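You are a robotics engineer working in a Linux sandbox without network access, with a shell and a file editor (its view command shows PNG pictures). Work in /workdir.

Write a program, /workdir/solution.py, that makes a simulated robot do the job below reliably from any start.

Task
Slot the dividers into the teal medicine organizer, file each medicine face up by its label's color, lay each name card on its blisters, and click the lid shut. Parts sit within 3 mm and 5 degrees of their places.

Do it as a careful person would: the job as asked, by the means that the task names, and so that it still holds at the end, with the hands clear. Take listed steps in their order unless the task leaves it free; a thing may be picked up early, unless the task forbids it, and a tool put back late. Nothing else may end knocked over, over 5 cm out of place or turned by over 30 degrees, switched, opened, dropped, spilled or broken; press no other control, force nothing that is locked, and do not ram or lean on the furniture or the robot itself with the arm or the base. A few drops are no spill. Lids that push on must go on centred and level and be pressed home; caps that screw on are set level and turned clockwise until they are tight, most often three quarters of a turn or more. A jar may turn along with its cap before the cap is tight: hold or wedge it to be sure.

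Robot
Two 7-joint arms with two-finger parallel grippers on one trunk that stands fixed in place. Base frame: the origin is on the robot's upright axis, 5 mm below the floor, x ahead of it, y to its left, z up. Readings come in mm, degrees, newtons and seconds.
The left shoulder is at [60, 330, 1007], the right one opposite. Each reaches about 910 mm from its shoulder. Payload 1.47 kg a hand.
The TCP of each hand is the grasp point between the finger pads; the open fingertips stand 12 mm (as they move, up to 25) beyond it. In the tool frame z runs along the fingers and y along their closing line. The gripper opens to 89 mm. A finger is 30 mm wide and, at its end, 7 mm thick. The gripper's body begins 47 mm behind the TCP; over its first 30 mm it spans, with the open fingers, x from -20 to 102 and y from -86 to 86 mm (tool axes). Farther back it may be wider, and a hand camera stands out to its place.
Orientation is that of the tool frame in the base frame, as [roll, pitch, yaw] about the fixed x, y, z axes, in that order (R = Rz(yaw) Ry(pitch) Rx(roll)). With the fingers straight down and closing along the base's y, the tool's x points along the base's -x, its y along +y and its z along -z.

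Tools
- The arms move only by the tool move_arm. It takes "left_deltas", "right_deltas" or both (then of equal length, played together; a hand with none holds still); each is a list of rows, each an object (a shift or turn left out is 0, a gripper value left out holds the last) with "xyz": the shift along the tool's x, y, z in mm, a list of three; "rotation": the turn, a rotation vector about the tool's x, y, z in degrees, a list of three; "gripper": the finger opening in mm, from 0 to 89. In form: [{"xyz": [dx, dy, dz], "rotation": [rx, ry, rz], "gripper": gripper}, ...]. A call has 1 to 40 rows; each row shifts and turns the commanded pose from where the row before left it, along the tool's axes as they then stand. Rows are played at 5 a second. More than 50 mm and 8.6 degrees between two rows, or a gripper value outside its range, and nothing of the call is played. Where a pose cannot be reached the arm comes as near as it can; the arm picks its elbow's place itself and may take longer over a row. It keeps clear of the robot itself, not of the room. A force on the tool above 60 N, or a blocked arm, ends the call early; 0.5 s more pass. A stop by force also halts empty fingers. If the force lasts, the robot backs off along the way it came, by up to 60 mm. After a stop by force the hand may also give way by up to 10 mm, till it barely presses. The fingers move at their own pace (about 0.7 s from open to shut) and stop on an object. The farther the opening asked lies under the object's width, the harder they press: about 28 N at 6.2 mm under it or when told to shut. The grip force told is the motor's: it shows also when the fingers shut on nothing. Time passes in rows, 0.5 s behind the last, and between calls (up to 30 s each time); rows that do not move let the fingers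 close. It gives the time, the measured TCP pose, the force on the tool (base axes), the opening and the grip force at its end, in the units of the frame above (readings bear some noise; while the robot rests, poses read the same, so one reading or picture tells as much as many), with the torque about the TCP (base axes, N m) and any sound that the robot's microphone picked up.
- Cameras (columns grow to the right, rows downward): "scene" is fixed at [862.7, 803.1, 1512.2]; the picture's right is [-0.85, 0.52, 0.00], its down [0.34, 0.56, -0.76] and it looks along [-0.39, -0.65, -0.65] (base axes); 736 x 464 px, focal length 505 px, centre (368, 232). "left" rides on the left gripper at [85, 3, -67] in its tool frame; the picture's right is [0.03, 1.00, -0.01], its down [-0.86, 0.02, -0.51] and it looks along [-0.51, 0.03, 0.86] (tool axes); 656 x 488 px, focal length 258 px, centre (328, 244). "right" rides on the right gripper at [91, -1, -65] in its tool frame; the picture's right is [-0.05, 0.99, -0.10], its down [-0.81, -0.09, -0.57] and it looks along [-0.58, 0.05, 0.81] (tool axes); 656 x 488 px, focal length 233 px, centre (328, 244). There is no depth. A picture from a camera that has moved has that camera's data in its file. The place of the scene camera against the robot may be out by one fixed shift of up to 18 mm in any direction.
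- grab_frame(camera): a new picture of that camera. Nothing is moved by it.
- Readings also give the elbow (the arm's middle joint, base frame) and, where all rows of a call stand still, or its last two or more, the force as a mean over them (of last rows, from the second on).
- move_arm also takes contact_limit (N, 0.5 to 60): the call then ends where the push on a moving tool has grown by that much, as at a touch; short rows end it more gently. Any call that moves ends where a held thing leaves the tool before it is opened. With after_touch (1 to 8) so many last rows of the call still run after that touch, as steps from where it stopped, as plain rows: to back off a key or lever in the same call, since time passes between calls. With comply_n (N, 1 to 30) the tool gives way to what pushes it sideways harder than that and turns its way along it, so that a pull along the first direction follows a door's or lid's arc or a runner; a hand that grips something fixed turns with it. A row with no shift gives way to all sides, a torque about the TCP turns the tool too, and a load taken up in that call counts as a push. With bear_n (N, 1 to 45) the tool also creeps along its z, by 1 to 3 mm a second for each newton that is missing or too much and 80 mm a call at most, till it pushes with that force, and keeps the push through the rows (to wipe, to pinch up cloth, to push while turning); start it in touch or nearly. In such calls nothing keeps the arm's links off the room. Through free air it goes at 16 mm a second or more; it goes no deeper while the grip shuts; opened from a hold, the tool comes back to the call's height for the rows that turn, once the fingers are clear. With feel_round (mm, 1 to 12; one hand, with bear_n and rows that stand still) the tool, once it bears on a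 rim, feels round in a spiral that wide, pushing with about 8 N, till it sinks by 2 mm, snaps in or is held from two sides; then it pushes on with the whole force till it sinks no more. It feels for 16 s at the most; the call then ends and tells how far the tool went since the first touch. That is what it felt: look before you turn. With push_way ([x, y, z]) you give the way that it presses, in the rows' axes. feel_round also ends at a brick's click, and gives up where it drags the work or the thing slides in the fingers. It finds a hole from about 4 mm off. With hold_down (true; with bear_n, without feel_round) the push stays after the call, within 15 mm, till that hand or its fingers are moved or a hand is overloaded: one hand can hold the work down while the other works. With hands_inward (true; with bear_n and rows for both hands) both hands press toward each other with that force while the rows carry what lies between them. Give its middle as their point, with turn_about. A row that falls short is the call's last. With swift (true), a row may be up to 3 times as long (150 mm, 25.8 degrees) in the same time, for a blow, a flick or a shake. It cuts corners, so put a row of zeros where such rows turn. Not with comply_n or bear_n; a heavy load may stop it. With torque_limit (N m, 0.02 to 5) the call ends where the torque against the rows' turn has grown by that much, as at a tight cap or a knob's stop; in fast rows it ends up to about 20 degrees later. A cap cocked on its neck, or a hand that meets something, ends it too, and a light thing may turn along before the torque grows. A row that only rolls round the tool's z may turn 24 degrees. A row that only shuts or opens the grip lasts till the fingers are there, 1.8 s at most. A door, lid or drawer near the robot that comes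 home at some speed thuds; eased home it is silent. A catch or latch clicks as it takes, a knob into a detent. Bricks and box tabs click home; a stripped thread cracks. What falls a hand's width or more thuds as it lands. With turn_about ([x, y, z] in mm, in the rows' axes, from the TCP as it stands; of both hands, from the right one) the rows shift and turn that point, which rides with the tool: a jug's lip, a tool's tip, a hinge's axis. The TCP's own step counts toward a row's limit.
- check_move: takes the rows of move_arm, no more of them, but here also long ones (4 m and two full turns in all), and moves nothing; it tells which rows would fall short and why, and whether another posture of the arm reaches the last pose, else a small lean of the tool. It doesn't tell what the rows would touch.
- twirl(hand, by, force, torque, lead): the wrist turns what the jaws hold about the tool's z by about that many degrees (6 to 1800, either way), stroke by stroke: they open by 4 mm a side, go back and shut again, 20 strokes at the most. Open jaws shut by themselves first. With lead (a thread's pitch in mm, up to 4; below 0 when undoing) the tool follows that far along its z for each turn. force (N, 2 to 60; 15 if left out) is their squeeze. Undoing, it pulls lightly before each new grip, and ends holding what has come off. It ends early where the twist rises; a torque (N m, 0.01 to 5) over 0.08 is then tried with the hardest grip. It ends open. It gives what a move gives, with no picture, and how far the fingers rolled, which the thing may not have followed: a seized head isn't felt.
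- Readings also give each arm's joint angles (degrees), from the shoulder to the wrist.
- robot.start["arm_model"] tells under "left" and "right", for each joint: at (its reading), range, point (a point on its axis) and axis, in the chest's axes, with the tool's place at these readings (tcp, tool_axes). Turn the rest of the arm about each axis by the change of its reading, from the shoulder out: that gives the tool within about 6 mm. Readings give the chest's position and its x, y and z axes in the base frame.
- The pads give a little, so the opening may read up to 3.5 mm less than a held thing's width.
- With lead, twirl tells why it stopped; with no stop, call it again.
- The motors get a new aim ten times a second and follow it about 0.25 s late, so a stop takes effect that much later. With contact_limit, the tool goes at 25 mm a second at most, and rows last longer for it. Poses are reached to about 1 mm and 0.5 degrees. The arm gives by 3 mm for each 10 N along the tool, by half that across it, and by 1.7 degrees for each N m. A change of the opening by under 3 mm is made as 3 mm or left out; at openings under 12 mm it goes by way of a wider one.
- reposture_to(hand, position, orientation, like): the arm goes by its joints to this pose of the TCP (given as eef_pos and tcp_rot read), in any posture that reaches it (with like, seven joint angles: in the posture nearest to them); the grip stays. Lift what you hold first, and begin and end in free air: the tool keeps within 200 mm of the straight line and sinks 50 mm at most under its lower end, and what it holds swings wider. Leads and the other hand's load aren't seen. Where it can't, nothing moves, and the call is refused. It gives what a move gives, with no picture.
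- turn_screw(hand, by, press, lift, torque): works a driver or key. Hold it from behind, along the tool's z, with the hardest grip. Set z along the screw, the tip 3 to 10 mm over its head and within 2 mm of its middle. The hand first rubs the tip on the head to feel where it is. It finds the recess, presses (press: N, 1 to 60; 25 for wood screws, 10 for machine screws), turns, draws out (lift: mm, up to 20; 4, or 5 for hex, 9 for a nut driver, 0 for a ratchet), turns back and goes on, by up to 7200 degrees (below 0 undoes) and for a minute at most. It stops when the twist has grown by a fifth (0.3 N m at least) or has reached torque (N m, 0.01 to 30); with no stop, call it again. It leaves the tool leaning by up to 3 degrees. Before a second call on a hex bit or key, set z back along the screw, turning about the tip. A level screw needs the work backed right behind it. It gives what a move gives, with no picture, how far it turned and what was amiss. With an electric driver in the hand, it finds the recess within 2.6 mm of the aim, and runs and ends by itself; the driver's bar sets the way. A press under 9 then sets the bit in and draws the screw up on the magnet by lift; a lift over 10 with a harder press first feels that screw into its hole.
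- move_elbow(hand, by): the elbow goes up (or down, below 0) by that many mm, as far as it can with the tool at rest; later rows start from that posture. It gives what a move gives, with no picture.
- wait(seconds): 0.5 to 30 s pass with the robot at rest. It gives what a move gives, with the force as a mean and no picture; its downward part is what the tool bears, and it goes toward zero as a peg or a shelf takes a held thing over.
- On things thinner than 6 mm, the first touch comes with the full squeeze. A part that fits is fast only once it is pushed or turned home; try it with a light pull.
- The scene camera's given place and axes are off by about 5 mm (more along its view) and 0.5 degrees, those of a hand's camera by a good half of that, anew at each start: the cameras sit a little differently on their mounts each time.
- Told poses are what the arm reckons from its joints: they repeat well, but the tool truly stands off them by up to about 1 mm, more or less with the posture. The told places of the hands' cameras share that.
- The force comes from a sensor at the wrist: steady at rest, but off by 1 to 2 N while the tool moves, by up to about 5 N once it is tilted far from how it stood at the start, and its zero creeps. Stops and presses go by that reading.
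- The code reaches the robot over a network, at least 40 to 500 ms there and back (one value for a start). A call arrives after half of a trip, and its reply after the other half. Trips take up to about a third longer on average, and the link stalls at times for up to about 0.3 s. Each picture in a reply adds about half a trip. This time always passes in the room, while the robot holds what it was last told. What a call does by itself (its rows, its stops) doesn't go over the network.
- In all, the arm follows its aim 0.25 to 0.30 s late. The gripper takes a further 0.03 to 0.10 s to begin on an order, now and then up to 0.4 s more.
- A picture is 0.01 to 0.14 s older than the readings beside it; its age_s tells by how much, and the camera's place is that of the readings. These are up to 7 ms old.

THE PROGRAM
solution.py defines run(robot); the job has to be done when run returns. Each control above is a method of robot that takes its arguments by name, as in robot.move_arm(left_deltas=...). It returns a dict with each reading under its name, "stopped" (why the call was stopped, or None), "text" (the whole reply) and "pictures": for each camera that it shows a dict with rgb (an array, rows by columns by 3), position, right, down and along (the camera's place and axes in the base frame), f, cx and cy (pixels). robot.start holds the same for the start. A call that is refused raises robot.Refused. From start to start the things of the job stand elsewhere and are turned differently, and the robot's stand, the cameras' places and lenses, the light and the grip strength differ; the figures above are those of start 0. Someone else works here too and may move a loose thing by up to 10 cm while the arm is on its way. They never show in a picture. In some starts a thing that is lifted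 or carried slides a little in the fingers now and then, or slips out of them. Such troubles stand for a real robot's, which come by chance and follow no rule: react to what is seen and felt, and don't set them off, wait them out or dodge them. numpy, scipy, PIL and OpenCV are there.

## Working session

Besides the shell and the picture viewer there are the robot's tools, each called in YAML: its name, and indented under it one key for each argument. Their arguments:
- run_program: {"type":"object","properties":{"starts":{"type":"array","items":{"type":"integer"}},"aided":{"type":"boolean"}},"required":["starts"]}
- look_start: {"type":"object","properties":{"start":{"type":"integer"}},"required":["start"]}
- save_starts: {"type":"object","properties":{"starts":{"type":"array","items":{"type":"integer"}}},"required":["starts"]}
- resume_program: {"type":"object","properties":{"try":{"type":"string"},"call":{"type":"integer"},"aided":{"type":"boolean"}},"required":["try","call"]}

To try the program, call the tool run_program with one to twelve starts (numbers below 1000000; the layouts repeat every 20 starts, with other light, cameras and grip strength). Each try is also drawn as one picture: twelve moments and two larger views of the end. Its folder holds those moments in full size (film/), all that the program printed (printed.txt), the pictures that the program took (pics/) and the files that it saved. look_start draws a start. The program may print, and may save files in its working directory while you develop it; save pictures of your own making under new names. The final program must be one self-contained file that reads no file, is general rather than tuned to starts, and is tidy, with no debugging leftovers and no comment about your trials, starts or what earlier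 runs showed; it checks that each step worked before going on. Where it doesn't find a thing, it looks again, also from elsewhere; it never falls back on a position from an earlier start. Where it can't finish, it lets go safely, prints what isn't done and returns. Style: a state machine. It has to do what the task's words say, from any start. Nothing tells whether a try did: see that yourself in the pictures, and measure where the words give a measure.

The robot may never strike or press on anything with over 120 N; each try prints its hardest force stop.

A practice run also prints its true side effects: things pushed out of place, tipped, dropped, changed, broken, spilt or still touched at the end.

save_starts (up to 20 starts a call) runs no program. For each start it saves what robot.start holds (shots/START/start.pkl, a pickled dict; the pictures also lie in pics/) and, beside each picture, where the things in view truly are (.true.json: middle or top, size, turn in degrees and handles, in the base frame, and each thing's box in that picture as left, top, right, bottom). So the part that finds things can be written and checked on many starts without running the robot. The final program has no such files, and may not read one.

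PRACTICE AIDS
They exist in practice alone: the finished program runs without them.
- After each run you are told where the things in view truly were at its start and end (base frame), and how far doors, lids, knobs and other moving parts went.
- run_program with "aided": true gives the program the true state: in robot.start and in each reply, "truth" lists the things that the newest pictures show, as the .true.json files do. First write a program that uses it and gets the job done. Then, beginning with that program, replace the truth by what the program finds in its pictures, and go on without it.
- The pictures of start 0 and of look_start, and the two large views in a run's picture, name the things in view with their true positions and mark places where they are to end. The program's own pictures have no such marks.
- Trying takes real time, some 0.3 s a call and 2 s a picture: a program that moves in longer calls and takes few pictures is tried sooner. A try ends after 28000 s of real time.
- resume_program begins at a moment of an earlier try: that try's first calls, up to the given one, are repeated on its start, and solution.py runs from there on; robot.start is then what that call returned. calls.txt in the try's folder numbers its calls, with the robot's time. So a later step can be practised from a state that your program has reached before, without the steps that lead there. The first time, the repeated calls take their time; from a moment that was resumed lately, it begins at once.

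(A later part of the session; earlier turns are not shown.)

```bash
cd /workdir && cat dev/src/h_*.py
```

```text
# --------------------------------------------------------------------------
# The job, as a state machine
# --------------------------------------------------------------------------

class State(enum.Enum):
    """Each value names the method of Job that does the step and gives the next state."""
    LOCATE = "locate"
    SURVEY = "survey"
    SEARCH = "search"
    CHOOSE = "choose"
    APPROACH = "approach"
    GRASP = "grasp"
    HAND_OVER = "hand_over"
    CARRY = "carry"
    PLACE = "place"
    CHECK = "check"
    SWING_LID = "swing_lid"
    LATCH = "latch"
    LET_GO = "let_go"
    RETIRE = "retire"
    END = "end"


# Rounds of looking: x, and y to the arm's side, in the organizer's frame; distance; twist.
TOURS = (((20, 0, 150, 45), (-40, 260, 180, 40), (20, 330, 180, 80),
          (80, 330, 180, 160), (130, 190, 180, 160), (-30, 60, 150, 120)),
         ((0, 30, 150, 80), (-40, 200, 180, 60), (130, 260, 180, 40),
          (20, 330, 180, 120), (90, 190, 180, 160), (-20, 90, 150, 150)),
         ((-20, -20, 150, 110), (-90, 150, 190, 40), (0, 420, 220, 60),
          (120, 330, 200, 120), (-100, 330, 180, 140), (20, 70, 150, 50)))

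# Where a divider is tried about its slot, along it and across it.
NUDGES = (0, 0), (0, 0), (2.5, 0), (-2.5, 0), (0, 1.5), (0, -1.5), (5, 0), (-5, 0)


class Job:
    MAX_TRIES = 8       # for one errand, or for the lid
    MAX_SETBACKS = 25

    def __init__(self, robot):
        self.robot = robot
        self.arms = [Arm(robot, "left"), Arm(robot, "right")]
        self.eyes = {arm: Eye(robot, arm) for arm in self.arms}
        self.scene = Scene()
        self.errand = self.thing = self.plan = self.grip = None
        self.holding = self.latched = False
        self.setbacks = self.tours = self.lid_tries = self.misses = 0

    def run(self):
        state = State.LOCATE
        while state is not State.END:
            try:
                state = getattr(self, state.value)()
            except (Setback, self.robot.Refused) as setback:
                print(f"{state.value}: {setback}")
                self.setbacks += 1
                given_up = self.setbacks > self.MAX_SETBACKS + 1
                state = (State.END if state is State.RETIRE
                         else State.RETIRE if given_up else State.LET_GO)
        undone = [str(e) for e in self.scene.errands if not e.done] + ["lid"] * (not self.latched)
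        if not self.scene.errands:
            print("Nothing is done: the organizer and its labels were not made out.")
        else:
            print("Not done: " + ", ".join(undone) if undone else "The organizer is filled and shut.")

    # ---- moving and looking

    def move(self, path, opening=None, **options):
        """Tells whether a touch ended the move; any other stop is a setback."""
        stopped = self.arm.follow(path, opening, **options)
        if stopped and "left the tool" in stopped:
            self.holding = False
            raise Setback(f"the {self.errand} slipped out of the fingers")
        if stopped and "contact_limit" not in options:
            raise Setback(stopped)
        return bool(stopped)

    def travel(self, target, opening=None):
        """Takes the working hand through free air to the target."""
        arm = self.arm
        movers = [*gripper_blocks(arm.opening)]
        if opening is not None:
            movers += [*gripper_blocks(opening)]
        if self.holding:
            movers.append(inv(self.grip.hold) @ self.thing.kind.block)
        obstacles = np.concatenate(
            [self.scene.obstacles(but=self.thing if self.holding else None)]
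            + [other.pose @ gripper_blocks(other.opening) for other in self.arms if other is not arm])
        path = plan_route(arm, target, np.array(movers), self.scene, obstacles)
        self.move(path, opening, rest=1)
        if apart(arm.pose, target) > 10:
            raise Setback(f"the {arm.name} hand fell short")

    def park(self, arm):
        target = arm.pose_at(np.array([*arm.shoulder[:2] + (240, 210 * arm.side),
                                       self.scene.counter + 260, np.clip(arm.stance[3], 60, 300), 0, 0]))
        if apart(arm.pose, target) > 30:
            self.arm = arm
            self.travel(target)

    def use(self, arm):
        for other in self.arms:
            if other is not arm:
                self.park(other)
        self.arm = arm

    def look(self):
        view = self.eyes[self.arm].look()
        if self.holding:
            return view.behind([view.tool @ inv(self.grip.hold) @ swollen(self.thing.kind.block, 2)])
        return view

    def track_organizer(self, view):
        """Takes the organizer's pose from a view, if that shows it plainly."""
        fit = fit_organizer([view], self.scene)
        plain = fit.share > 0.5 and fit.count > 80
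        if plain:
            self.scene.box = fit.pose
        return plain

    def aside(self, tool):
        """A clear pose near a tool's pose from which a second picture tells more."""
        obstacles, gripper = self.scene.obstacles(), gripper_blocks(60)
        offsets = [(x, y, 25) for x in (-45, 0) for y in (-50, 50)] + [(0, 0, 50)]
        poses = [shift(*moved(turn("z", heading(tool)), offset)) @ tool for offset in offsets]
        return min(poses, key=lambda pose: (
            self.arm.strain(pose) + crowding(clearance(pose @ gripper, obstacles), 15)
            - apart(pose, tool) / 5 + apart(pose, self.arm.pose) / 100))

    def vantage(self, arm, point, distance, twist):
        """A pose whose fingers point at the point, leaning no more than the reach asks for."""
        obstacles, gripper = self.scene.obstacles(), gripper_blocks(89)
        axis = turn("z", arm.azimuth(point) - 90)[:2, 0]
        for lean, extra in itertools.product(range(0, 50, 5), (0, 40, 80)):
            pose = backed_off(arm.pose_at(np.array([*point, twist, *axis * lean])), distance + extra)
            if arm.strain(pose) < 4 and clearance(pose @ gripper, obstacles) > 15:
                return pose
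        return None

    def tour(self, arm):
        """Pictures of the organizer and of the counter on an arm's side of it."""
        self.use(arm)
        views = []
        for x, y, distance, twist in TOURS[self.tours // 2 % len(TOURS)]:
            pose = self.vantage(arm, moved(self.scene.box, (x, y * arm.side, 0)), distance, twist)
            if pose is not None:
                self.travel(pose, 89)
                views.append(self.look())
                if len(views) == 1:
                    self.track_organizer(views[0])
        self.tours += 1
        if not views:
            raise Setback(f"the {arm.name} hand cannot get over the work")
        return views

    def take_stock(self, views):
        """Notes the lid's angle, and where the things are that are not yet in their places."""
        scene = self.scene
        scene.lid = lid_angle(views, scene.box)
        views = [view.behind(scene.box @ ORGANIZER) for view in views]
        scene.things = [thing for thing in scene.things if thing.kind is HOLDER]
        wanted = [(e.kind, e.colour) for e in scene.errands if not e.done]
        for kind, colour in dict.fromkeys(wanted):
            filed = [e for e in scene.errands if e.done and e.kind is kind]
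            loose = [thing for thing in find_things(views, kind, colour, scene)
                     if all(scene.offset(thing.pose, e)[0] > 10 for e in filed)]
            scene.things += loose[:wanted.count((kind, colour))]
        if holder := find_holder(views, scene):
            scene.things = [thing for thing in scene.things if thing.kind is not HOLDER] + [holder]

    def accept(self, thing, errand):
        """Ticks an errand off if the thing sits in its place."""
        distance, angle = self.scene.offset(thing.pose, errand)
        if (thing.kind, thing.colour) == (errand.kind, errand.colour) and distance < 2.7 and angle < 4.5:
            errand.done = True
            self.scene.things.remove(thing)
        return errand.done

    # ---- states

    def locate(self):
        """Finds the organizer roughly, moving the hands only at their height."""
        views = [eye.first for eye in self.eyes.values()]
        stations = itertools.product(((330, -150), (380, 60), (260, -250)), self.arms)
        while (fit := max(map(find_organizer, views), key=lambda fit: fit.count)).pose is None:
            (ahead, outward), self.arm = next(stations, ((0, 0), self.arm))
            if not ahead:
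                return State.RETIRE
            stance, arm = self.arm.stance, self.arm
            station = np.array([*arm.shoulder[:2] + (ahead, outward * arm.side), *stance[2:]])
            arm.follow([arm.pose_at(s) for s in np.linspace(stance, station, 8)[1:]], rest=1)
            views = [self.look()]
            arm.follow([arm.pose_at(s) for s in np.linspace(station, stance, 8)[1:]])
        self.scene.box = fit.pose
        return State.SURVEY

    def survey(self):
        """Tunes both cameras, reads the labels and finds the things."""
        scene, views = self.scene, []
        for arm, eye in self.eyes.items():
            own = self.tour(arm)
            if not eye.find_mount(own):
                raise Setback(f"the {arm.name} camera does not make out its fingers")
            box = find_organizer(own[0]).pose
            if box is None:
                raise Setback(f"the {arm.name} camera does not make out the organizer")
            eye.balance(own[0], box)
            scene.box, scene.labels = box, read_labels(own[0], box) or scene.labels
            self.track_organizer(own[0])
            views += own
        if not scene.labels:
            raise Setback("the labels cannot be read")
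        scene.errands = list_errands(scene.labels)
        self.take_stock(views)
        return State.CHOOSE

    def search(self):
        arms = sorted(self.arms, key=lambda arm: arm is not self.arm)
        self.take_stock([view for arm in arms for view in self.tour(arm)])
        return State.CHOOSE

    def choose(self):
        scene = self.scene
        for errand in scene.errands:
            any(errand.done or self.accept(thing, errand) for thing in list(scene.things))
        filed = [e.colour for e in scene.errands if e.done]
        waiting = [e for e in scene.errands if not e.done and e.tries < self.MAX_TRIES
                   and (e.kind is not CARD or e.colour in filed)]
        if not waiting:
            return State.SWING_LID
        waiting = [e for e in waiting if e.stage == waiting[0].stage]
        options = [(plan, errand, thing)
                   for errand in (waiting[:1] if waiting[0].kind is DIVIDER else waiting)
                   for thing in scene.things if (thing.kind, thing.colour) == (errand.kind, errand.colour)
                   if (plan := plan_errand(self.arms, thing, errand, scene))]
        if not options:
            print(f"choose: no {waiting[0]} is seen where a hand can take it")
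            waiting[0].tries += 3
            return State.SEARCH
        self.plan, self.errand, self.thing = min(options, key=lambda option: (
            option[0].cost + 20 * (option[0].grips[0].arm is not self.arm)
            - 200 * (scene.contains(option[2].pose) or tilt(option[2].pose) > 5)))
        self.grip = self.plan.grips[0]
        self.errand.tries += 1
        return State.APPROACH

    def approach(self):
        """Measures the thing from beside its standoff and from there."""
        grip, thing, scene = self.grip, self.thing, self.scene
        self.use(grip.arm)
        expected, views = thing.pose, []
        standoff = backed_off(expected @ grip.hold)
        for pose in self.aside(standoff), standoff:
            self.travel(pose, grip.opening)
            views.append(self.look().behind(scene.box @ scene.contents()))
        rough = fit_thing(views, thing.kind, thing.colour, [expected])
        fit = settle(views, thing.kind, thing.colour, rough.pose, scene)
        if not fit or refine(views[1:], thing_model(thing.kind, thing.colour), fit.pose).share < 0.25:
            print(f"approach: the {self.errand} is not where it was")
            return State.SEARCH
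        thing.pose = fit.pose
        if self.accept(thing, self.errand) or apart(fit.pose, expected) > 7:
            return State.CHOOSE
        return State.GRASP

    def reach_in(self, tool):
        """Brings the open fingers round the thing; beside a flat one they feel for the ground."""
        arm, grip = self.arm, self.grip
        growth = fingertip(grip.width) - fingertip(grip.opening)
        target = backed_off(tool, -(6 + growth) * grip.flat)
        stopped = arm.follow([backed_off(tool, STANDOFF - 15), backed_off(tool, 8)], step=5, contact_limit=4) \
            or arm.follow([target], step=2 if grip.flat else 4, contact_limit=3)
        if stopped and (inv(tool) @ arm.pose)[2, 3] < -3:
            self.scene.shunned.append(tool)
            raise Setback(f"the hand met something on its way to the {self.errand}")
        if grip.flat:
            arm.follow([backed_off(arm.pose, growth)], grip.width + 3, rest=1)

    def shut_on(self):
        """Shuts the fingers on the thing, on a delicate one by small steps."""
        arm, kind, width = self.arm, self.thing.kind, self.grip.width
        if kind.gentle:
            for opening in np.arange(width - 0.55, width - 2.5, -0.2):
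                arm.grip(opening + 4, opening)
                if arm.squeeze >= kind.gentle:
                    break
        else:
            arm.grip(max(0, width - 2))
        if arm.squeeze < 1 or abs(arm.opening - width) > min(3, 0.6 * width):
            self.scene.shunned.append(arm.pose)
            raise Setback(f"the fingers missed the {self.errand}")

    def take(self, pose):
        """Takes the thing, which is at that pose, with the grip in hand."""
        arm, grip = self.arm, self.grip
        tool = pose @ grip.hold
        self.reach_in(tool)
        self.shut_on()
        error = (inv(tool) @ arm.pose)[:3, 3]
        grip.hold = grip.hold @ shift(error[0], 0, error[2])
        self.holding, self.misses = True, 0

    def grasp(self):
        self.take(self.thing.pose)
        self.move([backed_off(self.arm.pose, distance) for distance in (5, 15, STANDOFF)], step=25)
        return State.CARRY if self.grip is self.plan.grips[-1] else State.HAND_OVER

    def hand_over(self):
        giver, taker = self.plan.grips
        self.travel(self.plan.meeting @ giver.hold)
        pose = giver.arm.pose @ inv(giver.hold)
        try:
            self.arm, self.grip, self.holding = taker.arm, taker, False
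            self.travel(backed_off(pose @ taker.hold), taker.opening)
            self.take(pose)
        finally:
            keeper, leaver = (taker, giver) if self.holding else (giver, taker)
            self.arm, self.holding = leaver.arm, False
            self.arm.grip(leaver.opening)
            self.move([backed_off(self.arm.pose)], step=12)
            self.park(self.arm)
            self.arm, self.grip, self.holding = keeper.arm, keeper, True
        x, y, z = self.thing.pose[:3, 3]
        self.thing.pose = level(x, y, z + self.thing.kind.size[2] / 2, heading(self.scene.box @ self.plan.seat))
        return State.CARRY

    def seated_tool(self):
        """The tool's pose with the thing in its seat."""
        nudge = shift(*NUDGES[self.misses * (self.thing.kind is DIVIDER)])
        return self.scene.box @ nudge @ self.plan.seat @ self.grip.hold

    def carry(self):
        self.travel(raised(self.seated_tool()))
        if not self.track_organizer(self.look()):
            self.travel(raised(self.seated_tool(), 2 * STANDOFF))
            if not self.track_organizer(self.look()):
                raise Setback("the organizer is not where it was")
        if apart(raised(self.seated_tool()), self.arm.pose) < 7:
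            return State.PLACE
        return self.try_again()

    def try_again(self):
        self.misses += 1
        if self.misses >= (len(NUDGES) if self.thing.kind is DIVIDER else 4):
            raise Setback(f"the {self.errand} does not go down to its seat")
        return State.CARRY

    def place(self):
        arm, scene, tool = self.arm, self.scene, self.seated_tool()
        self.move([raised(tool, 50)], step=10)
        self.move([raised(tool, 45), tool], step=5, contact_limit=7 if self.thing.kind is DIVIDER else 4)
        fit = refine([self.look()], organizer_model(scene), scene.box)
        if arm.pose[2, 3] - tool[2, 3] > 10 or fit.share < 0.3 or apart(fit.pose, scene.box) > 5:
            self.move([raised(arm.pose, tool[2, 3] + STANDOFF - arm.pose[2, 3])], step=10)
            return self.try_again()
        self.release()
        return State.CHECK

    def release(self):
        self.arm.grip(release_opening(self.grip.width))
        self.holding = False
        self.move([raised(self.arm.pose, height) for height in (4, 12, 26, STANDOFF)], rest=1)

    def check(self):
        scene, thing, view = self.scene, self.thing, self.look()
        self.track_organizer(view)
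        fit = fit_thing([view.behind(scene.box @ scene.contents())], thing.kind, thing.colour,
                        [scene.box @ level(*self.errand.seat[:3, 3], heading(self.plan.seat))], span=5, sweep=5)
        if fit.share < 0.4:
            print(f"check: the {self.errand} is not seen in its place")
            return State.SEARCH
        thing.pose = fit.pose
        if not self.accept(thing, self.errand):
            print(f"check: the {self.errand} is off its place")
        return State.CHOOSE

    def let_go(self):
        """Puts a held thing back where it was taken, and lifts the hand clear."""
        arm, scene = self.arm, self.scene
        if self.holding:
            tool = self.thing.pose @ self.grip.hold
            try:
                self.travel(backed_off(tool))
                self.move([tool], step=5, contact_limit=4)
            finally:
                self.release()
        elif arm.pose[2, 3] < scene.counter + 130:
            arm.follow([backed_off(arm.pose, 3), backed_off(arm.pose)],
                       min(89, arm.opening + 4), step=10)
        if self.setbacks > self.MAX_SETBACKS or self.lid_tries >= self.MAX_TRIES:
            return State.RETIRE
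        return State.SEARCH if scene.errands else State.SURVEY

    def swing_lid(self):
        """Takes the lid's edge loosely between the fingers and leads it down."""
        scene = self.scene
        self.lid_tries += 1
        arm, poses = plan_swing(self.arms, scene)
        self.use(arm)
        self.travel(poses[0], 80)
        self.track_organizer(self.look())
        arm, poses = plan_swing([arm], scene)
        self.travel(poses[0])
        for path, opening in ((poses[1:3], 80), (poses[3:4], 24), (poses[4:], 24)):
            if self.move(path, opening, step=5, contact_limit=6):
                raise Setback("the lid does not swing freely")
        self.move([backed_off(arm.pose, 45)], step=6)
        scene.lid = 3
        return State.LATCH

    def latch(self):
        """Presses on the lid over its catch, harder each time, until it stays down."""
        scene, arm = self.scene, self.arm
        twist = np.clip(arm.stance[3], 40, 320)

        def over_catch(height):
            point = moved(scene.box, (-64, 0, RIM + 2 + fingertip(0) + height))
            return arm.pose_at(np.array([*point, twist, 0, 0]))

        def gape():
            self.move([over_catch(20)], step=10)
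            self.move([over_catch(-5)], step=2, contact_limit=3)
            return arm.pose[2, 3] - over_catch(0)[2, 3]

        self.travel(over_catch(80), 0)
        self.track_organizer(self.look())
        gape()
        for force in (18, 30, 45, 55):
            self.move([over_catch(-20)], step=1, contact_limit=force)
            if "click" in arm.reply["text"]:
                break
        self.latched = abs(gape()) < 3
        self.move([over_catch(100)], rest=1)
        return State.RETIRE

    def retire(self):
        for arm in self.arms:
            self.park(arm)
        return State.END


def run(robot):
    Job(robot).run()
```

```bash
cd /workdir && for f in build.py truth.py logged.py inject.py x_drops.py lg.py ed.py vd.py t_survey.py t_fallen2.py mk_eyes.py data.py; do echo "=== $f"; cat dev/$f; done; ls runs
```

```text
=== build.py
import sys,glob
def source(parts):
    return ''.join(open(f).read() for f in sorted(glob.glob('/workdir/dev/src/*.py')) if f.split('/')[-1][0] in parts)
def module(parts='abcdefgh'):
    import types
    m=types.ModuleType('sol'); sys.modules['sol']=m
    s=source(parts); open('/tmp/sol_%s.py'%parts,'w').write(s)
    exec(compile(s,'/tmp/sol_%s.py'%parts,'exec'),m.__dict__); return m
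if __name__=='__main__':
    s=source(sys.argv[1]).rstrip()+'\n'
    for f in sys.argv[2:]: s+='\n\n'+open(f).read()
    compile(s,'s','exec'); open('/workdir/solution.py','w').write(s); print(s.count('\n'),'lines')
=== truth.py
NAMES={'divider holder':(HOLDER,'wood'),'white divider':(DIVIDER,'white'),'cold and cough carton':(CARTON,'red'),'antacid tub':(TUB,'purple'),'lip gel pot':(POT,'yellow'),
 'blue blister bundle':(BUNDLE,'blue'),'green blister bundle':(BUNDLE,'green'),'pink blister bundle':(BUNDLE,'pink'),
 'cramp relief card':(CARD,'blue'),'gas relief card':(CARD,'green'),'allergy relief card':(CARD,'pink')}
TRUE_CELLS={'pink':(0,0),'green':(0,1),'blue':(0,2),'yellow':(1,0),'purple':(1,1),'red':(1,2)}
def true_box(truth):
    for t in truth:
        if t['name']=='teal medicine organizer': return level(*t['centre'][:2],(t['centre'][2]+sum(t['foot_top_z']))/3-21,t['yaw']+90)@shift(.5)
def true_things(truth):
    out=[]
    for t in truth:
        if t['name'] in NAMES:
            k,c=NAMES[t['name']]
            th=Thing(k,c,level(*t['centre'][:2],(t['centre'][2]+sum(t['foot_top_z']))/3,0 if k.round else t['yaw']+(90 if k is DIVIDER else 0))); th.tilt=t['tilt']; out.append(th)
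    return out
def true_errands():
    E=[Errand(DIVIDER,'white',shift(x,y,FLOOR+18),0) for x in ROWS[::-1] for y in SLOTS[::-1]]
    for c,k in MEDICINES.items():
        r,col=TRUE_CELLS[c]; E.append(Errand(k,c,level(ROWS[r],COLUMNS[col],FLOOR+k.size[2]/2,-90),1))
    for c,k in MEDICINES.items():
        r,col=TRUE_CELLS[c]
        if k is BUNDLE: E.append(Errand(CARD,c,level(ROWS[r],COLUMNS[col],FLOOR+21.2+.75,-90),2))
    return E
=== logged.py
import pickle, builtins, copy, traceback, time as _time
class Logged:
    def __init__(s,r):
        s.r=r; s.start=r.start; s.Refused=r.Refused; s.f=open('log.txt','w'); s.n=0; s.pics=[]; s.job=None; s.state=''
    def w(s,*a): builtins.print(*a,file=s.f,flush=True)
    def move_arm(s,**k):
        s.n+=1; l=(inject(s,k) if 'inject' in globals() else None) or s.r.move_arm(**k); h='left' if 'left_deltas' in k else 'right'; rows=k[h+'_deltas']
        f=lambda v:' '.join('%.1f'%x for x in v)
        s.w('%3d %5.1f %s n%-2d'%(s.n,l['time_s'],h[0],len(rows)),f(l[h+'_eef_pos']),'|',f(l[h+'_tcp_rot']),'| F',f(l[h+'_force']),'| g',f([r['gripper'] for r in rows if 'gripper' in r]),'o',l[h+'_opening'],l[h+'_gripper_force'],'el %.0f j2 %.0f j3 %.0f tw %.0f'%(l[h+'_elbow'][2],l[h+'_joint angles'][1],l[h+'_joint angles'][2],l[h+'_joint angles'][6]+180),' '.join('%s=%s'%(a[:4],b) for a,b in k.items() if 'deltas' not in a),'STOP '+l['stopped'][11:].replace('the force on the tool changed by as much as was asked','force').replace('the commanded pose is now the measured one','')[:90] if l['stopped'] else '')
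        for ln in l['text'].split('\n'):
            if not ln.startswith(('time_s','left_','right_','chest','truth','stopped in')) and 'joints allow' not in ln: s.w('      TEXT',ln[:200])
        return l
    def __getattr__(s,name):
        def call(**k):
            s.n+=1; l=getattr(s.r,name)(**k); s.w('%3d'%s.n,name,str(k)[:80],l.get('stopped')); return l
        return call
    def grab_frame(s,camera):
        s.n+=1; l=s.r.grab_frame(camera=camera); j=s.job
        s.pics.append(dict(n=s.n,cam=camera,state=s.state,truth=l.get('truth'),opening=j.arm.opening if j.arm else 89,tool=j.arm.pose if j.arm else None,holding=j.holding,hold=j.grip.hold if j.grip else None,
            errand=j.scene.errands.index(j.errand) if j.errand else None,thing=j.thing.pose if j.thing else None,box=j.scene.box,lid=j.scene.lid,
            things=[(t.kind.name,t.colour,t.pose) for t in j.scene.things],errands=[(e.kind.name,e.colour,e.seat,e.done) for e in j.scene.errands]))
        s.w('%3d pic'%s.n,camera); return l
def run(robot):
    global print
    L=Logged(robot); job=L.job=Job(L)
    def print(*a): L.w('PRINT',*a); builtins.print(L.n,' '.join(map(str,a))[:90] if 'Trace' not in str(a) and 'File' not in str(a) else a[0])
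    for st in State:
        if hasattr(job,st.value):
            def wrapped(f=getattr(job,st.value),name=st.value):
                L.state=name; t=_time.process_time()
                if name!='choose': L.w('--',name,job.errand if name=='approach' else '', 'cost %.0f lean %.0f'%(job.plan.cost,np.degrees(np.arcsin(job.grip.hold[0,2]))) if name=='approach' else '')
                return f()
            setattr(job,st.value,wrapped)
    for a in job.arms:
        def follow(path,*x,a=a,f=a.follow,**k):
            r=f(path,*x,**k); L.w('      err',np.round((inv(path[-1])@a.pose)[:3,3],1),np.round(spin_of(inv(path[-1])@a.pose),1)); return r
        a.follow=follow
    global fit_organizer,settle,fit_thing
    def fo(views,scene,f=fit_organizer):
        r=f(views,scene); B=true_box(L.pics[-1]['truth'] or [])
        L.w('      BOX %.2f %d'%(r.share,r.count),'moved %.1f'%apart(r.pose,scene.box),*([] if B is None else ['E',np.round((inv(B)@r.pose)[:3,3],1),round(heading(inv(B)@r.pose),1)])); return r
    def rep(tag,r,kind,colour):
        T=[t for t in true_things(L.pics[-1]['truth'] or []) if t.kind is kind and t.colour==colour]
        if r is None: return L.w('     ',tag,kind.name,None)
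        E=inv(min(T,key=lambda t:apart(t.pose,r.pose)).pose)@r.pose if T else None
        L.w('     ',tag,kind.name,'%.2f %d'%(r.share,r.count),'off %.1f %.1f'%job.scene.offset(r.pose,job.errand),*([] if E is None else ['E',np.round(E[:3,3],1),round(wrap(heading(E),180),1)*(not kind.round)]))
    def se(views,kind,colour,*a,f=settle):
        r=f(views,kind,colour,*a)
        if L.state=='approach': rep('FIT',r,kind,colour)
        return r
    def ft(views,kind,colour,*a,f=fit_thing,**k):
        r=f(views,kind,colour,*a,**k)
        if L.state=='check': rep('CHK',r,kind,colour)
        return r
    fit_organizer,settle,fit_thing=fo,se,ft
    try: job.run()
    except Exception: print(traceback.format_exc()[-600:])
    finally:
        pickle.dump(dict(pics=L.pics,start={k:v for k,v in robot.start.items() if k!='pictures'}),open('log.pkl','wb'))
=== inject.py
_I=dict(plan=None,at=None,n=0,rng=None)
def inject(s,k):
    j=s.job; I=_I
    if I['rng'] is None: I['rng']=np.random.default_rng(int(s.start['pictures']['left']['rgb'].sum())%100000)
    if not j.holding or s.state not in('grasp','carry'): return None
    rng=I['rng']
    if I['plan'] is not j.plan:
        I['plan']=j.plan; I['at']=('grasp' if rng.random()<.25 else 'carry') if want_drop(j,I['n'],rng) else None
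    if I['at']!=s.state: return None
    h='left' if 'left_deltas' in k else 'right'; rows=[dict(r) for r in k[h+'_deltas']]
    i=int(rng.integers(2,4)) if s.state=='grasp' else int(rng.integers(len(rows)))
    rows[i]['gripper']=min(89,j.arm.opening+20); I['at']=None; I['n']+=1
    l=dict(s.r.move_arm(**{h+'_deltas':rows[:i+3]})); l['stopped']='stopped in injected: the held thing left the tool'; return l
=== x_drops.py
def want_drop(j,n,rng): return j.thing.kind is DIVIDER and (n>0 or rng.random()<.5) or rng.random()<.6
class Job(Job):
    def search(s):
        sc=s.scene
        if s.thing in sc.things: sc.things.remove(s.thing); s.errand.tries=99
        if s.thing.kind is DIVIDER and _I['n']%2==0 or s.errand is sc.errands[3]:
            for a in sorted(s.arms,key=lambda a:a is not s.arm): s.tour(a)
        return State.CHOOSE
    def try_again(s):
        s.release(); return State.SEARCH
    def swing_lid(s):
        for a in s.arms: s.tour(a)
        return State.END
=== lg.py
import sys,re
t=open('/workdir/runs/%s/log.txt'%sys.argv[1]).read()
t=re.sub(r'\n\s+err ',' e',t); t=re.sub(r' +',' ',t).replace('[ ','[').replace(' ]',']').replace('-0.0','0').replace('-0. ','0 ').replace('180.0','180').replace('the force on the tool changed by as much as was asked','force')
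a,b=int(sys.argv[2]),int(sys.argv[3]); n=0
for l in t.split('\n'):
    m=re.match(r' ?(\d+) ',l)
    if m: n=int(m[1])
    if a<=n<=b and (len(sys.argv)<5 or re.search(sys.argv[4],l)): print(l.strip()[:210])
=== ed.py
def sub(p,*pairs):
    s=open(p).read()
    for a,b in zip(pairs[::2],pairs[1::2]):
        assert a in s,(p,a)
        s=s.replace(a,b)
    open(p,'w').write(s)
def between(p,a,b,new):
    s=open(p).read(); i=s.index(a); j=s.index(b,i+1) if b else len(s)
    open(p,'w').write(s[:i]+new+s[j:])
=== vd.py
from common import *
class FakeEye:
    def __init__(s,st,name):
        s.arm=Arm(types.SimpleNamespace(start=st),name); s.told_mount=inv(s.arm.pose)@camera_pose(st['pictures'][name]); s.mount=s.told_mount.copy(); s.gains=np.ones(3)
def view_of(eye,r):
    eye.arm.opening=r['opening']; return View(eye,r.pic)
def draw(view,model,pose,S=2,im=None,col=(255,0,0),reach=None):
    if im is None: im=cv2.resize(view.rgb.astype(np.uint8),None,fx=S,fy=S,interpolation=cv2.INTER_CUBIC)
    def dot(p,c): cv2.circle(im,tuple(np.round(((p+.5)*S-.5)*16).astype(int).tolist()),14,c,-1,cv2.LINE_AA,4)
    for patch,o in (model.outlines(view,pose) if model else []):
        for p in view.project(moved(pose,o[0])): dot(p,col)
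    if reach:
        e=find_edges(view,model,pose,reach)
        for p,w in zip(e.pixels,e.weights):
            if w>.3: dot(p,(0,255,0))
    return im
def crop(im,view,point,w,h,S):
    u,v=((view.project(point)+.5)*S).astype(int); return Image.fromarray(im).crop((u-w//2,v-h//2,u+w//2,v+h//2))
KINDS={k.name:k for k in (DIVIDER,CARTON,TUB,POT,BUNDLE,CARD)}
LABELS={c:(ROWS[r],COLUMNS[k]) for c,(r,k) in TRUE_CELLS.items()}
def scene_of(r,B):
    return Scene(box=B,lid=r['lid'],labels=LABELS,errands=[Errand(KINDS[k],c,seat,0,done) for k,c,seat,done in r['errands']])
def held_screen(r):
    return [r['tool']@inv(r['hold'])@swollen(KINDS[r['errands'][r['errand']][0]].block,2)] if r['holding'] else []
def eyes_of(run,st):
    MO=pickle.load(open('/workdir/tmp/mounts2.pkl','rb')); E={}
    for name in('left','right'): e=E[name]=FakeEye(st,name); e.mount,e.gains,_=MO[run,name]
    return E
def target(r):
    k,c=r['errands'][r['errand']][:2]; k=KINDS[k]; T=[t for t in true_things(r['truth']) if t.kind is k and t.colour==c]
    ref=r['thing'] if r['state']=='approach' else r['tool'] if r['holding'] else r['box']@r['errands'][r['errand']][2]
    return min(T,key=lambda t:apart(t.pose,ref)) if T else None
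def own_eyes(run,st,recs):
    E={}
    for name in('left','right'):
        e=E[name]=Eye(types.SimpleNamespace(start=st),Arm(types.SimpleNamespace(start=st),name))
        V=[view_of(e,r) for r in recs if r['state']=='survey' and r['cam']==name][:3]
        e.find_mount(V); e.balance(V[0],find_organizer(V[0]).pose)
    return E
def topdown(view,pose,half=60,S=3):
    g=np.arange(-half,half,1/S); P=np.stack(np.broadcast_arrays(-g[:,None],-g[None,:],0),-1)
    return Image.fromarray(np.clip(sample(view.rgb,view.project(moved(pose,P)))*view.eye.gains,0,255).astype(np.uint8))
=== t_survey.py
import os; os.environ['PARTS']='abcdef'; os.environ['OMP_NUM_THREADS']='1'
import sys; sys.path.insert(0,'/workdir/dev')
from vd import *
from multiprocessing import Pool
def one(run):
    ims=[]; lab=[]; out=[]; S=[]
    st,recs=data.load(run); E=eyes_of(run,st); R=[r for r in recs if r['state']=='survey']; B=true_box(R[0]['truth']); sc=Scene(box=B)
    V=[view_of(E[r['cam']],r).behind(B@ORGANIZER) for r in R]; T=sum((true_things(r['truth']) for r in R),[])
    for kind,colour in {(t.kind,t.colour) for t in T}:
        if kind is HOLDER:
            sc.things=find_things(V,DIVIDER,'white',sc)[:4]; h=find_holder(V,sc); u=[u for u in T if u.kind is HOLDER][0]
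            if not h or apart(h.pose,u.pose)>3: out.append('%s holder %s'%(run[9:],h and round(apart(h.pose,u.pose))))
            continue
        if sys.argv[2:] and kind.name not in sys.argv[2]: continue
        n=0; N=4 if kind is DIVIDER else 1
        for t in find_things(V,kind,colour,sc):
            u=min((u for u in T if (u.kind,u.colour)==(kind,colour)),key=lambda u:apart(u.pose,t.pose)); d=apart(u.pose,t.pose); a=0 if kind.round else abs(wrap(heading(inv(u.pose)@t.pose),180))
            S.append((kind.name,d<15,t.rating))
            if (d>4.5 or a>5) and n<N:
                v=nearest(V,t.pose@shift(z=kind.size[2]/2),1)[0]
                ims.append(crop(draw(v,thing_model(kind,colour),t.pose,reach=2.5),v,t.pose[:3,3],240,240,2)); lab.append('%s %s %.1f after %d'%(run[9:],kind.name[-6:],d,n))
            n+=d<15
        if n<N: out.append('%s %s %s %d'%(run[9:],kind.name,colour,n))
    return ims,lab,out,S
cv2.setNumThreads(1)
ims,lab,out,S=[sum(x,[]) for x in zip(*Pool(2).map(one,runs(sys.argv[1])))]
print('missed',out); print(lab)
for k in sorted({s[0] for s in S}): print(k,np.sort([s[2] for s in S if s[:2]==(k,True)])[:5],'false',np.sort([s[2] for s in S if s[:2]==(k,False)])[::-1][:8],sum(s[:2]==(k,False) for s in S))
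if ims: mont(ims[:18],6,'/workdir/tmp/m.png',1,lab)
=== t_fallen2.py
from t_fallen import *
def two(a):
    V,sc,U=case(*a); F=[u for u in U if u.kind is DIVIDER and u.tilt>=10]; t0=time.time(); m=body_model(DIVIDER,'')
    T=find_fallen(V,DIVIDER,'white',sc); s='%s %d %.0fs n=%d '%(a[0][9:],a[1],time.time()-t0,len(F)); ims=[]
    for t in T:
        N=nearest(V,t.pose,5); u=min(F,key=lambda u:apart(u.pose,t.pose),default=None); s+='| %.2f sq%.2f '%(t.rating,squareness(N,t.pose))+('d%.0f t%.0f/%d '%(apart(u.pose,t.pose),tilt(t.pose),u.tilt) if u else '')
        w=max(N,key=lambda v:abs(unit((inv(t.pose)@v.camera)[:3,3])[1]))
        ims.append((topdown(w,t.pose@turn('x',90)@turn('z',90),42,2.5),'%s %.2f'%(a[0][9:],t.rating)))
    return s,ims
if __name__=='__main__':
    cv2.setNumThreads(1); R=Pool(2).map(two,CASES,1); print('\n'.join(r[0] for r in R)); I=sum((r[1] for r in R),[])
    mont([i[0] for i in I],7,'/workdir/tmp/m.png',1,[i[1] for i in I])
=== mk_eyes.py
import sys; sys.path.insert(0,'/workdir/dev')
from vd import *
p='/workdir/tmp/mounts2.pkl'; MO=pickle.load(open(p,'rb'))
for run in runs(sys.argv[1]):
    st,recs=data.load(run)
    for n,e in own_eyes(run,st,recs).items(): MO[run,n]=e.mount,e.gains,None
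pickle.dump(MO,open(p,'wb'))
=== data.py
import pickle,glob,json,os,numpy as np
from PIL import Image
from mont import mont
class Rec(dict):
    @property
    def pic(s):
        p=json.load(open(s['file'][:-4]+'.json')); p={k:np.array(v) if isinstance(v,list) else v for k,v in p.items()}
        p['rgb']=np.array(Image.open(s['file']).convert('RGB')); return p
def load(run):
    d='/workdir/runs/'+run; L=pickle.load(open(d+'/log.pkl','rb'))
    fs=sorted((f for f in glob.glob(d+'/pics/*.png') if not os.path.basename(f).startswith('000_')),key=lambda f:int(os.path.basename(f).split('_')[0]))
    fs=fs[len(fs)-len(L['pics']):]
    recs=[Rec(r,file=f,run=run) for r,f in zip(L['pics'],fs)]
    assert all(r['cam'] in r['file'] for r in recs)
    st=dict(L['start']); st['pictures']={c:Rec(file=d+'/pics/000_%s.png'%c).pic for c in('left','right','scene')}
    return st,recs
if __name__=='__main__':
    import sys
    ims=[];lab=[]
    for a in sys.argv[3:]:
        if '_' in a: R={r['n']:r for r in load(a)[1]}; nm=a
        else:
            n=min(k for k in R if k>=int(a)); ims.append(R[n]['file']); lab.append('%s %d %s'%(nm,n,R[n]['state']))
    mont(ims,int(sys.argv[1]),'/workdir/tmp/m.png',float(sys.argv[2]),lab)
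002_start0
004_start9
005_start19
005_start4
006_start19
006_start8
007_start0
007_start2
007_start9
008_start101
008_start103
008_start104
008_start105
008_start106
008_start107
008_start108
008_start110
008_start112
008_start115
008_start117
008_start119
009_start111
009_start113
009_start114
009_start116
009_start118
009_start120
010_start114
011_start201
011_start202
011_start204
011_start206
011_start209
011_start213
```

```bash
cd /workdir && cat dev/t_fallen.py dev/common.py; cp -r dev/src tmp/src_0415; python3 dev/lg.py 008_start105 0 999 'latch|swing' 
```

```text
import os; os.environ['PARTS']='abcdefg'; os.environ['OMP_NUM_THREADS']='1'
import sys; sys.path.insert(0,'/workdir/dev')
from vd import *
from multiprocessing import Pool
def tours(run):
    st,recs=data.load(run); G=[list(g) for k,g in itertools.groupby(recs,lambda r:r['state']=='search') if k]; n=6 if run<'010' else 12
    return st,[g[:n] for g in G if len(g)>=n and g[0]['truth']]
def case(run,i):
    st,G=tours(run); R=G[i]; E=eyes_of(run,st); B=R[-1]['box']; sc=scene_of(R[-1],B); U=[]
    for t in sum((true_things(r['truth']) for r in R),[]):
        if all(apart(t.pose,u.pose)>4 for u in U): U.append(t)
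    V=[view_of(E[r['cam']],r).behind([*B@sc.contents(),*(u.pose@swollen(DIVIDER.block,1) for u in U if u.kind is DIVIDER and u.tilt<10)]) for r in R]
    return V,sc,U
def one(a):
    V,sc,U=case(*a); F=[u for u in U if u.kind is DIVIDER and u.tilt>=10]; t0=time.time()
    p='/workdir/tmp/g_%s_%d.pkl'%a
    if 'keep' in sys.argv: G=pickle.load(open(p,'rb'))
    else: G=fallen_guesses(V,DIVIDER,'blank',sc); pickle.dump(G,open(p,'wb'))
    t1=time.time(); m=body_model(DIVIDER,'blank'); res=[]
    for k,g in enumerate(G):
        N=nearest(V,g,5); f=refine(N,m,g,rise=30,lean=30,reaches=(8,6,4,2.5)); fr,size=broadside(DIVIDER)
        b=coloured(N,'blank',moved(f.pose@fr,section(size,3))).mean() if N else 0; res.append((b*b*f.share,k,f,b))
    res.sort(key=lambda r:-r[0]); K=[]
    for r in res:
        if all(apart(r[2].pose,q[2].pose)>15 for q in K): K.append(r)
    s='%s %d %.0fs n=%d '%(a[0][9:],a[1],t1-t0,len(F)); ims=[]
    for v,k,f,b in K[:len(F)+1]:
        u=min(F,key=lambda u:apart(u.pose,f.pose),default=None); s+='| #%d %.2f sh%.2f b%.2f '%(k,v,f.share,b)+('d%.0f t%.0f/%d '%(apart(u.pose,f.pose),tilt(f.pose),u.tilt) if u else '')
        w=nearest(V,f.pose,3)[-1]; ims.append((crop(draw(w,m,f.pose,reach=2.5),w,f.pose[:3,3],210,210,2),'%s %.2f'%(a[0][9:],v)))
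    return s,ims
CASES=[('009_start114',1),('009_start118',1),('011_start201',0),('011_start201',1),('011_start202',1),('011_start202',2),('011_start204',0),('011_start206',0),('011_start206',1),('011_start209',0),('011_start213',0)]
if __name__=='__main__':
    cv2.setNumThreads(1); R=Pool(2).map(one,CASES,1); print('\n'.join(r[0] for r in R)); I=sum((r[1] for r in R),[])
    mont([i[0] for i in I],7,'/workdir/tmp/m.png',1,[i[1] for i in I])
import sys,re,glob,os,pickle,json,time,types; sys.path.insert(0,'/workdir/dev')
import build,data
from PIL import Image
from mont import mont
sol=build.module(os.environ.get('PARTS','abcdefgh')); globals().update({k:v for k,v in sol.__dict__.items() if k[0]!='_'}); exec(open('/workdir/dev/truth.py').read())
def runs(pat): return sorted(os.path.basename(f) for p in pat.split(',') for f in glob.glob('/workdir/runs/'+p))
np.set_printoptions(precision=2,suppress=True,linewidth=200)
-- swing_lid
-- latch
```

```bash
cd /workdir && tail -32 runs/008_start105/log.txt | grep -v err | cut -c1-200; (time python3 dev/t_survey.py '011*') 2>&1 | tail -15
```

```text
187 pic left
188 359.3 l n6  602.4 236.0 1022.1 | 180.0 0.0 98.2 | F -0.2 0.0 0.1 | g 24.0 o 23.6 0.0 el 1222 j2 42 j3 -84 tw 262 cont=6 
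189 pic left
190 368.0 l n40 449.2 215.4 962.2 | 155.1 0.3 98.0 | F 0.0 -0.1 0.0 | g 24.0 o 23.6 0.0 el 1162 j2 63 j3 -117 tw 255 cont=6 
191 371.4 l n14 424.0 211.1 910.2 | 145.2 0.2 98.0 | F 0.0 0.0 -0.1 | g  o 23.6 0.3 el 1125 j2 69 j3 -106 tw 254 cont=6 
192 pic left
193 373.8 l n8  399.5 207.7 946.4 | 145.2 0.2 98.0 | F 0.0 -0.3 -0.4 | g  o 23.6 0.1 el 1102 j2 76 j3 -116 tw 260  
-- latch  
194 375.6 l n6  440.2 167.7 968.9 | -179.9 0.2 94.6 | F -0.2 0.2 0.3 | g 0.0 o 0.0 22.4 el 1222 j2 46 j3 -111 tw 262  
195 pic left
196 376.7 l n2  442.4 169.2 914.1 | -180.0 -0.1 95.1 | F -0.2 -0.2 0.4 | g  o 0.0 22.9 el 1218 j2 46 j3 -104 tw 261  
197 379.6 l n15 442.2 169.0 897.4 | -180.0 0.0 95.1 | F -0.3 0.1 1.7 | g  o 0.0 23.5 el 1216 j2 46 j3 -101 tw 260 cont=3 STOP row 11 (left hand): force; the commanded pose now lies on the row's line, 
198 381.4 l n6  442.0 169.1 895.7 | -180.0 0.1 95.1 | F -6.1 0.7 14.7 | g  o 0.0 22.5 el 1216 j2 46 j3 -101 tw 260 bear=15 
199 383.2 l n6  442.9 168.9 890.5 | 179.9 0.1 95.1 | F -9.9 0.7 24.9 | g  o 0.0 21.5 el 1215 j2 46 j3 -100 tw 260 bear=25 
      TEXT heard: click
200 384.6 l n4  442.5 168.7 908.7 | -180.0 0.0 95.0 | F -0.4 -0.3 0.1 | g  o 0.0 22.8 el 1217 j2 46 j3 -103 tw 261  
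201 387.7 l n13 441.9 169.5 890.8 | -180.0 0.0 95.1 | F -0.3 0.1 0.4 | g  o 0.0 22.2 el 1216 j2 46 j3 -100 tw 260 cont=3 STOP row 12 (left hand): force; the commanded pose now lies on the row's line, 
202 389.1 l n4  441.3 169.3 990.4 | -180.0 0.0 95.0 | F -0.6 0.0 0.2 | g  o 0.0 22.7 el 1226 j2 46 j3 -113 tw 263  
203 pic left
-- retire  
204 392.2 l n11 299.5 540.7 1080.9 | -179.8 -0.1 159.0 | F -0.5 -0.1 0.3 | g  o 0.0 22.7 el 1260 j2 40 j3 -146 tw 275  
PRINT The organizer is filled and shut.
missed []
['202 ivider 5.7 after 2', '209 ivider 5.0 after 1']
blister bundle [0.61 0.68 0.68 0.69 0.7 ] false [0.2  0.19 0.19 0.17 0.16 0.15 0.15] 7
carton [0.31 0.39 0.43 0.43 0.47] false [0.2  0.18 0.16] 3
divider [0.62 0.65 0.69 0.69 0.7 ] false [0.35 0.29 0.28 0.28 0.26 0.21] 6
name card [0.42 0.72 0.83 0.83 0.84] false [0.33 0.28 0.25 0.24 0.22 0.21 0.21 0.21] 19
pot [0.29 0.46 0.46 0.49 0.49] false [] 0
tub [0.27 0.3  0.39 0.42 0.43] false [] 0

real	2m39.772s
user	5m2.795s
sys	0m1.112s
```

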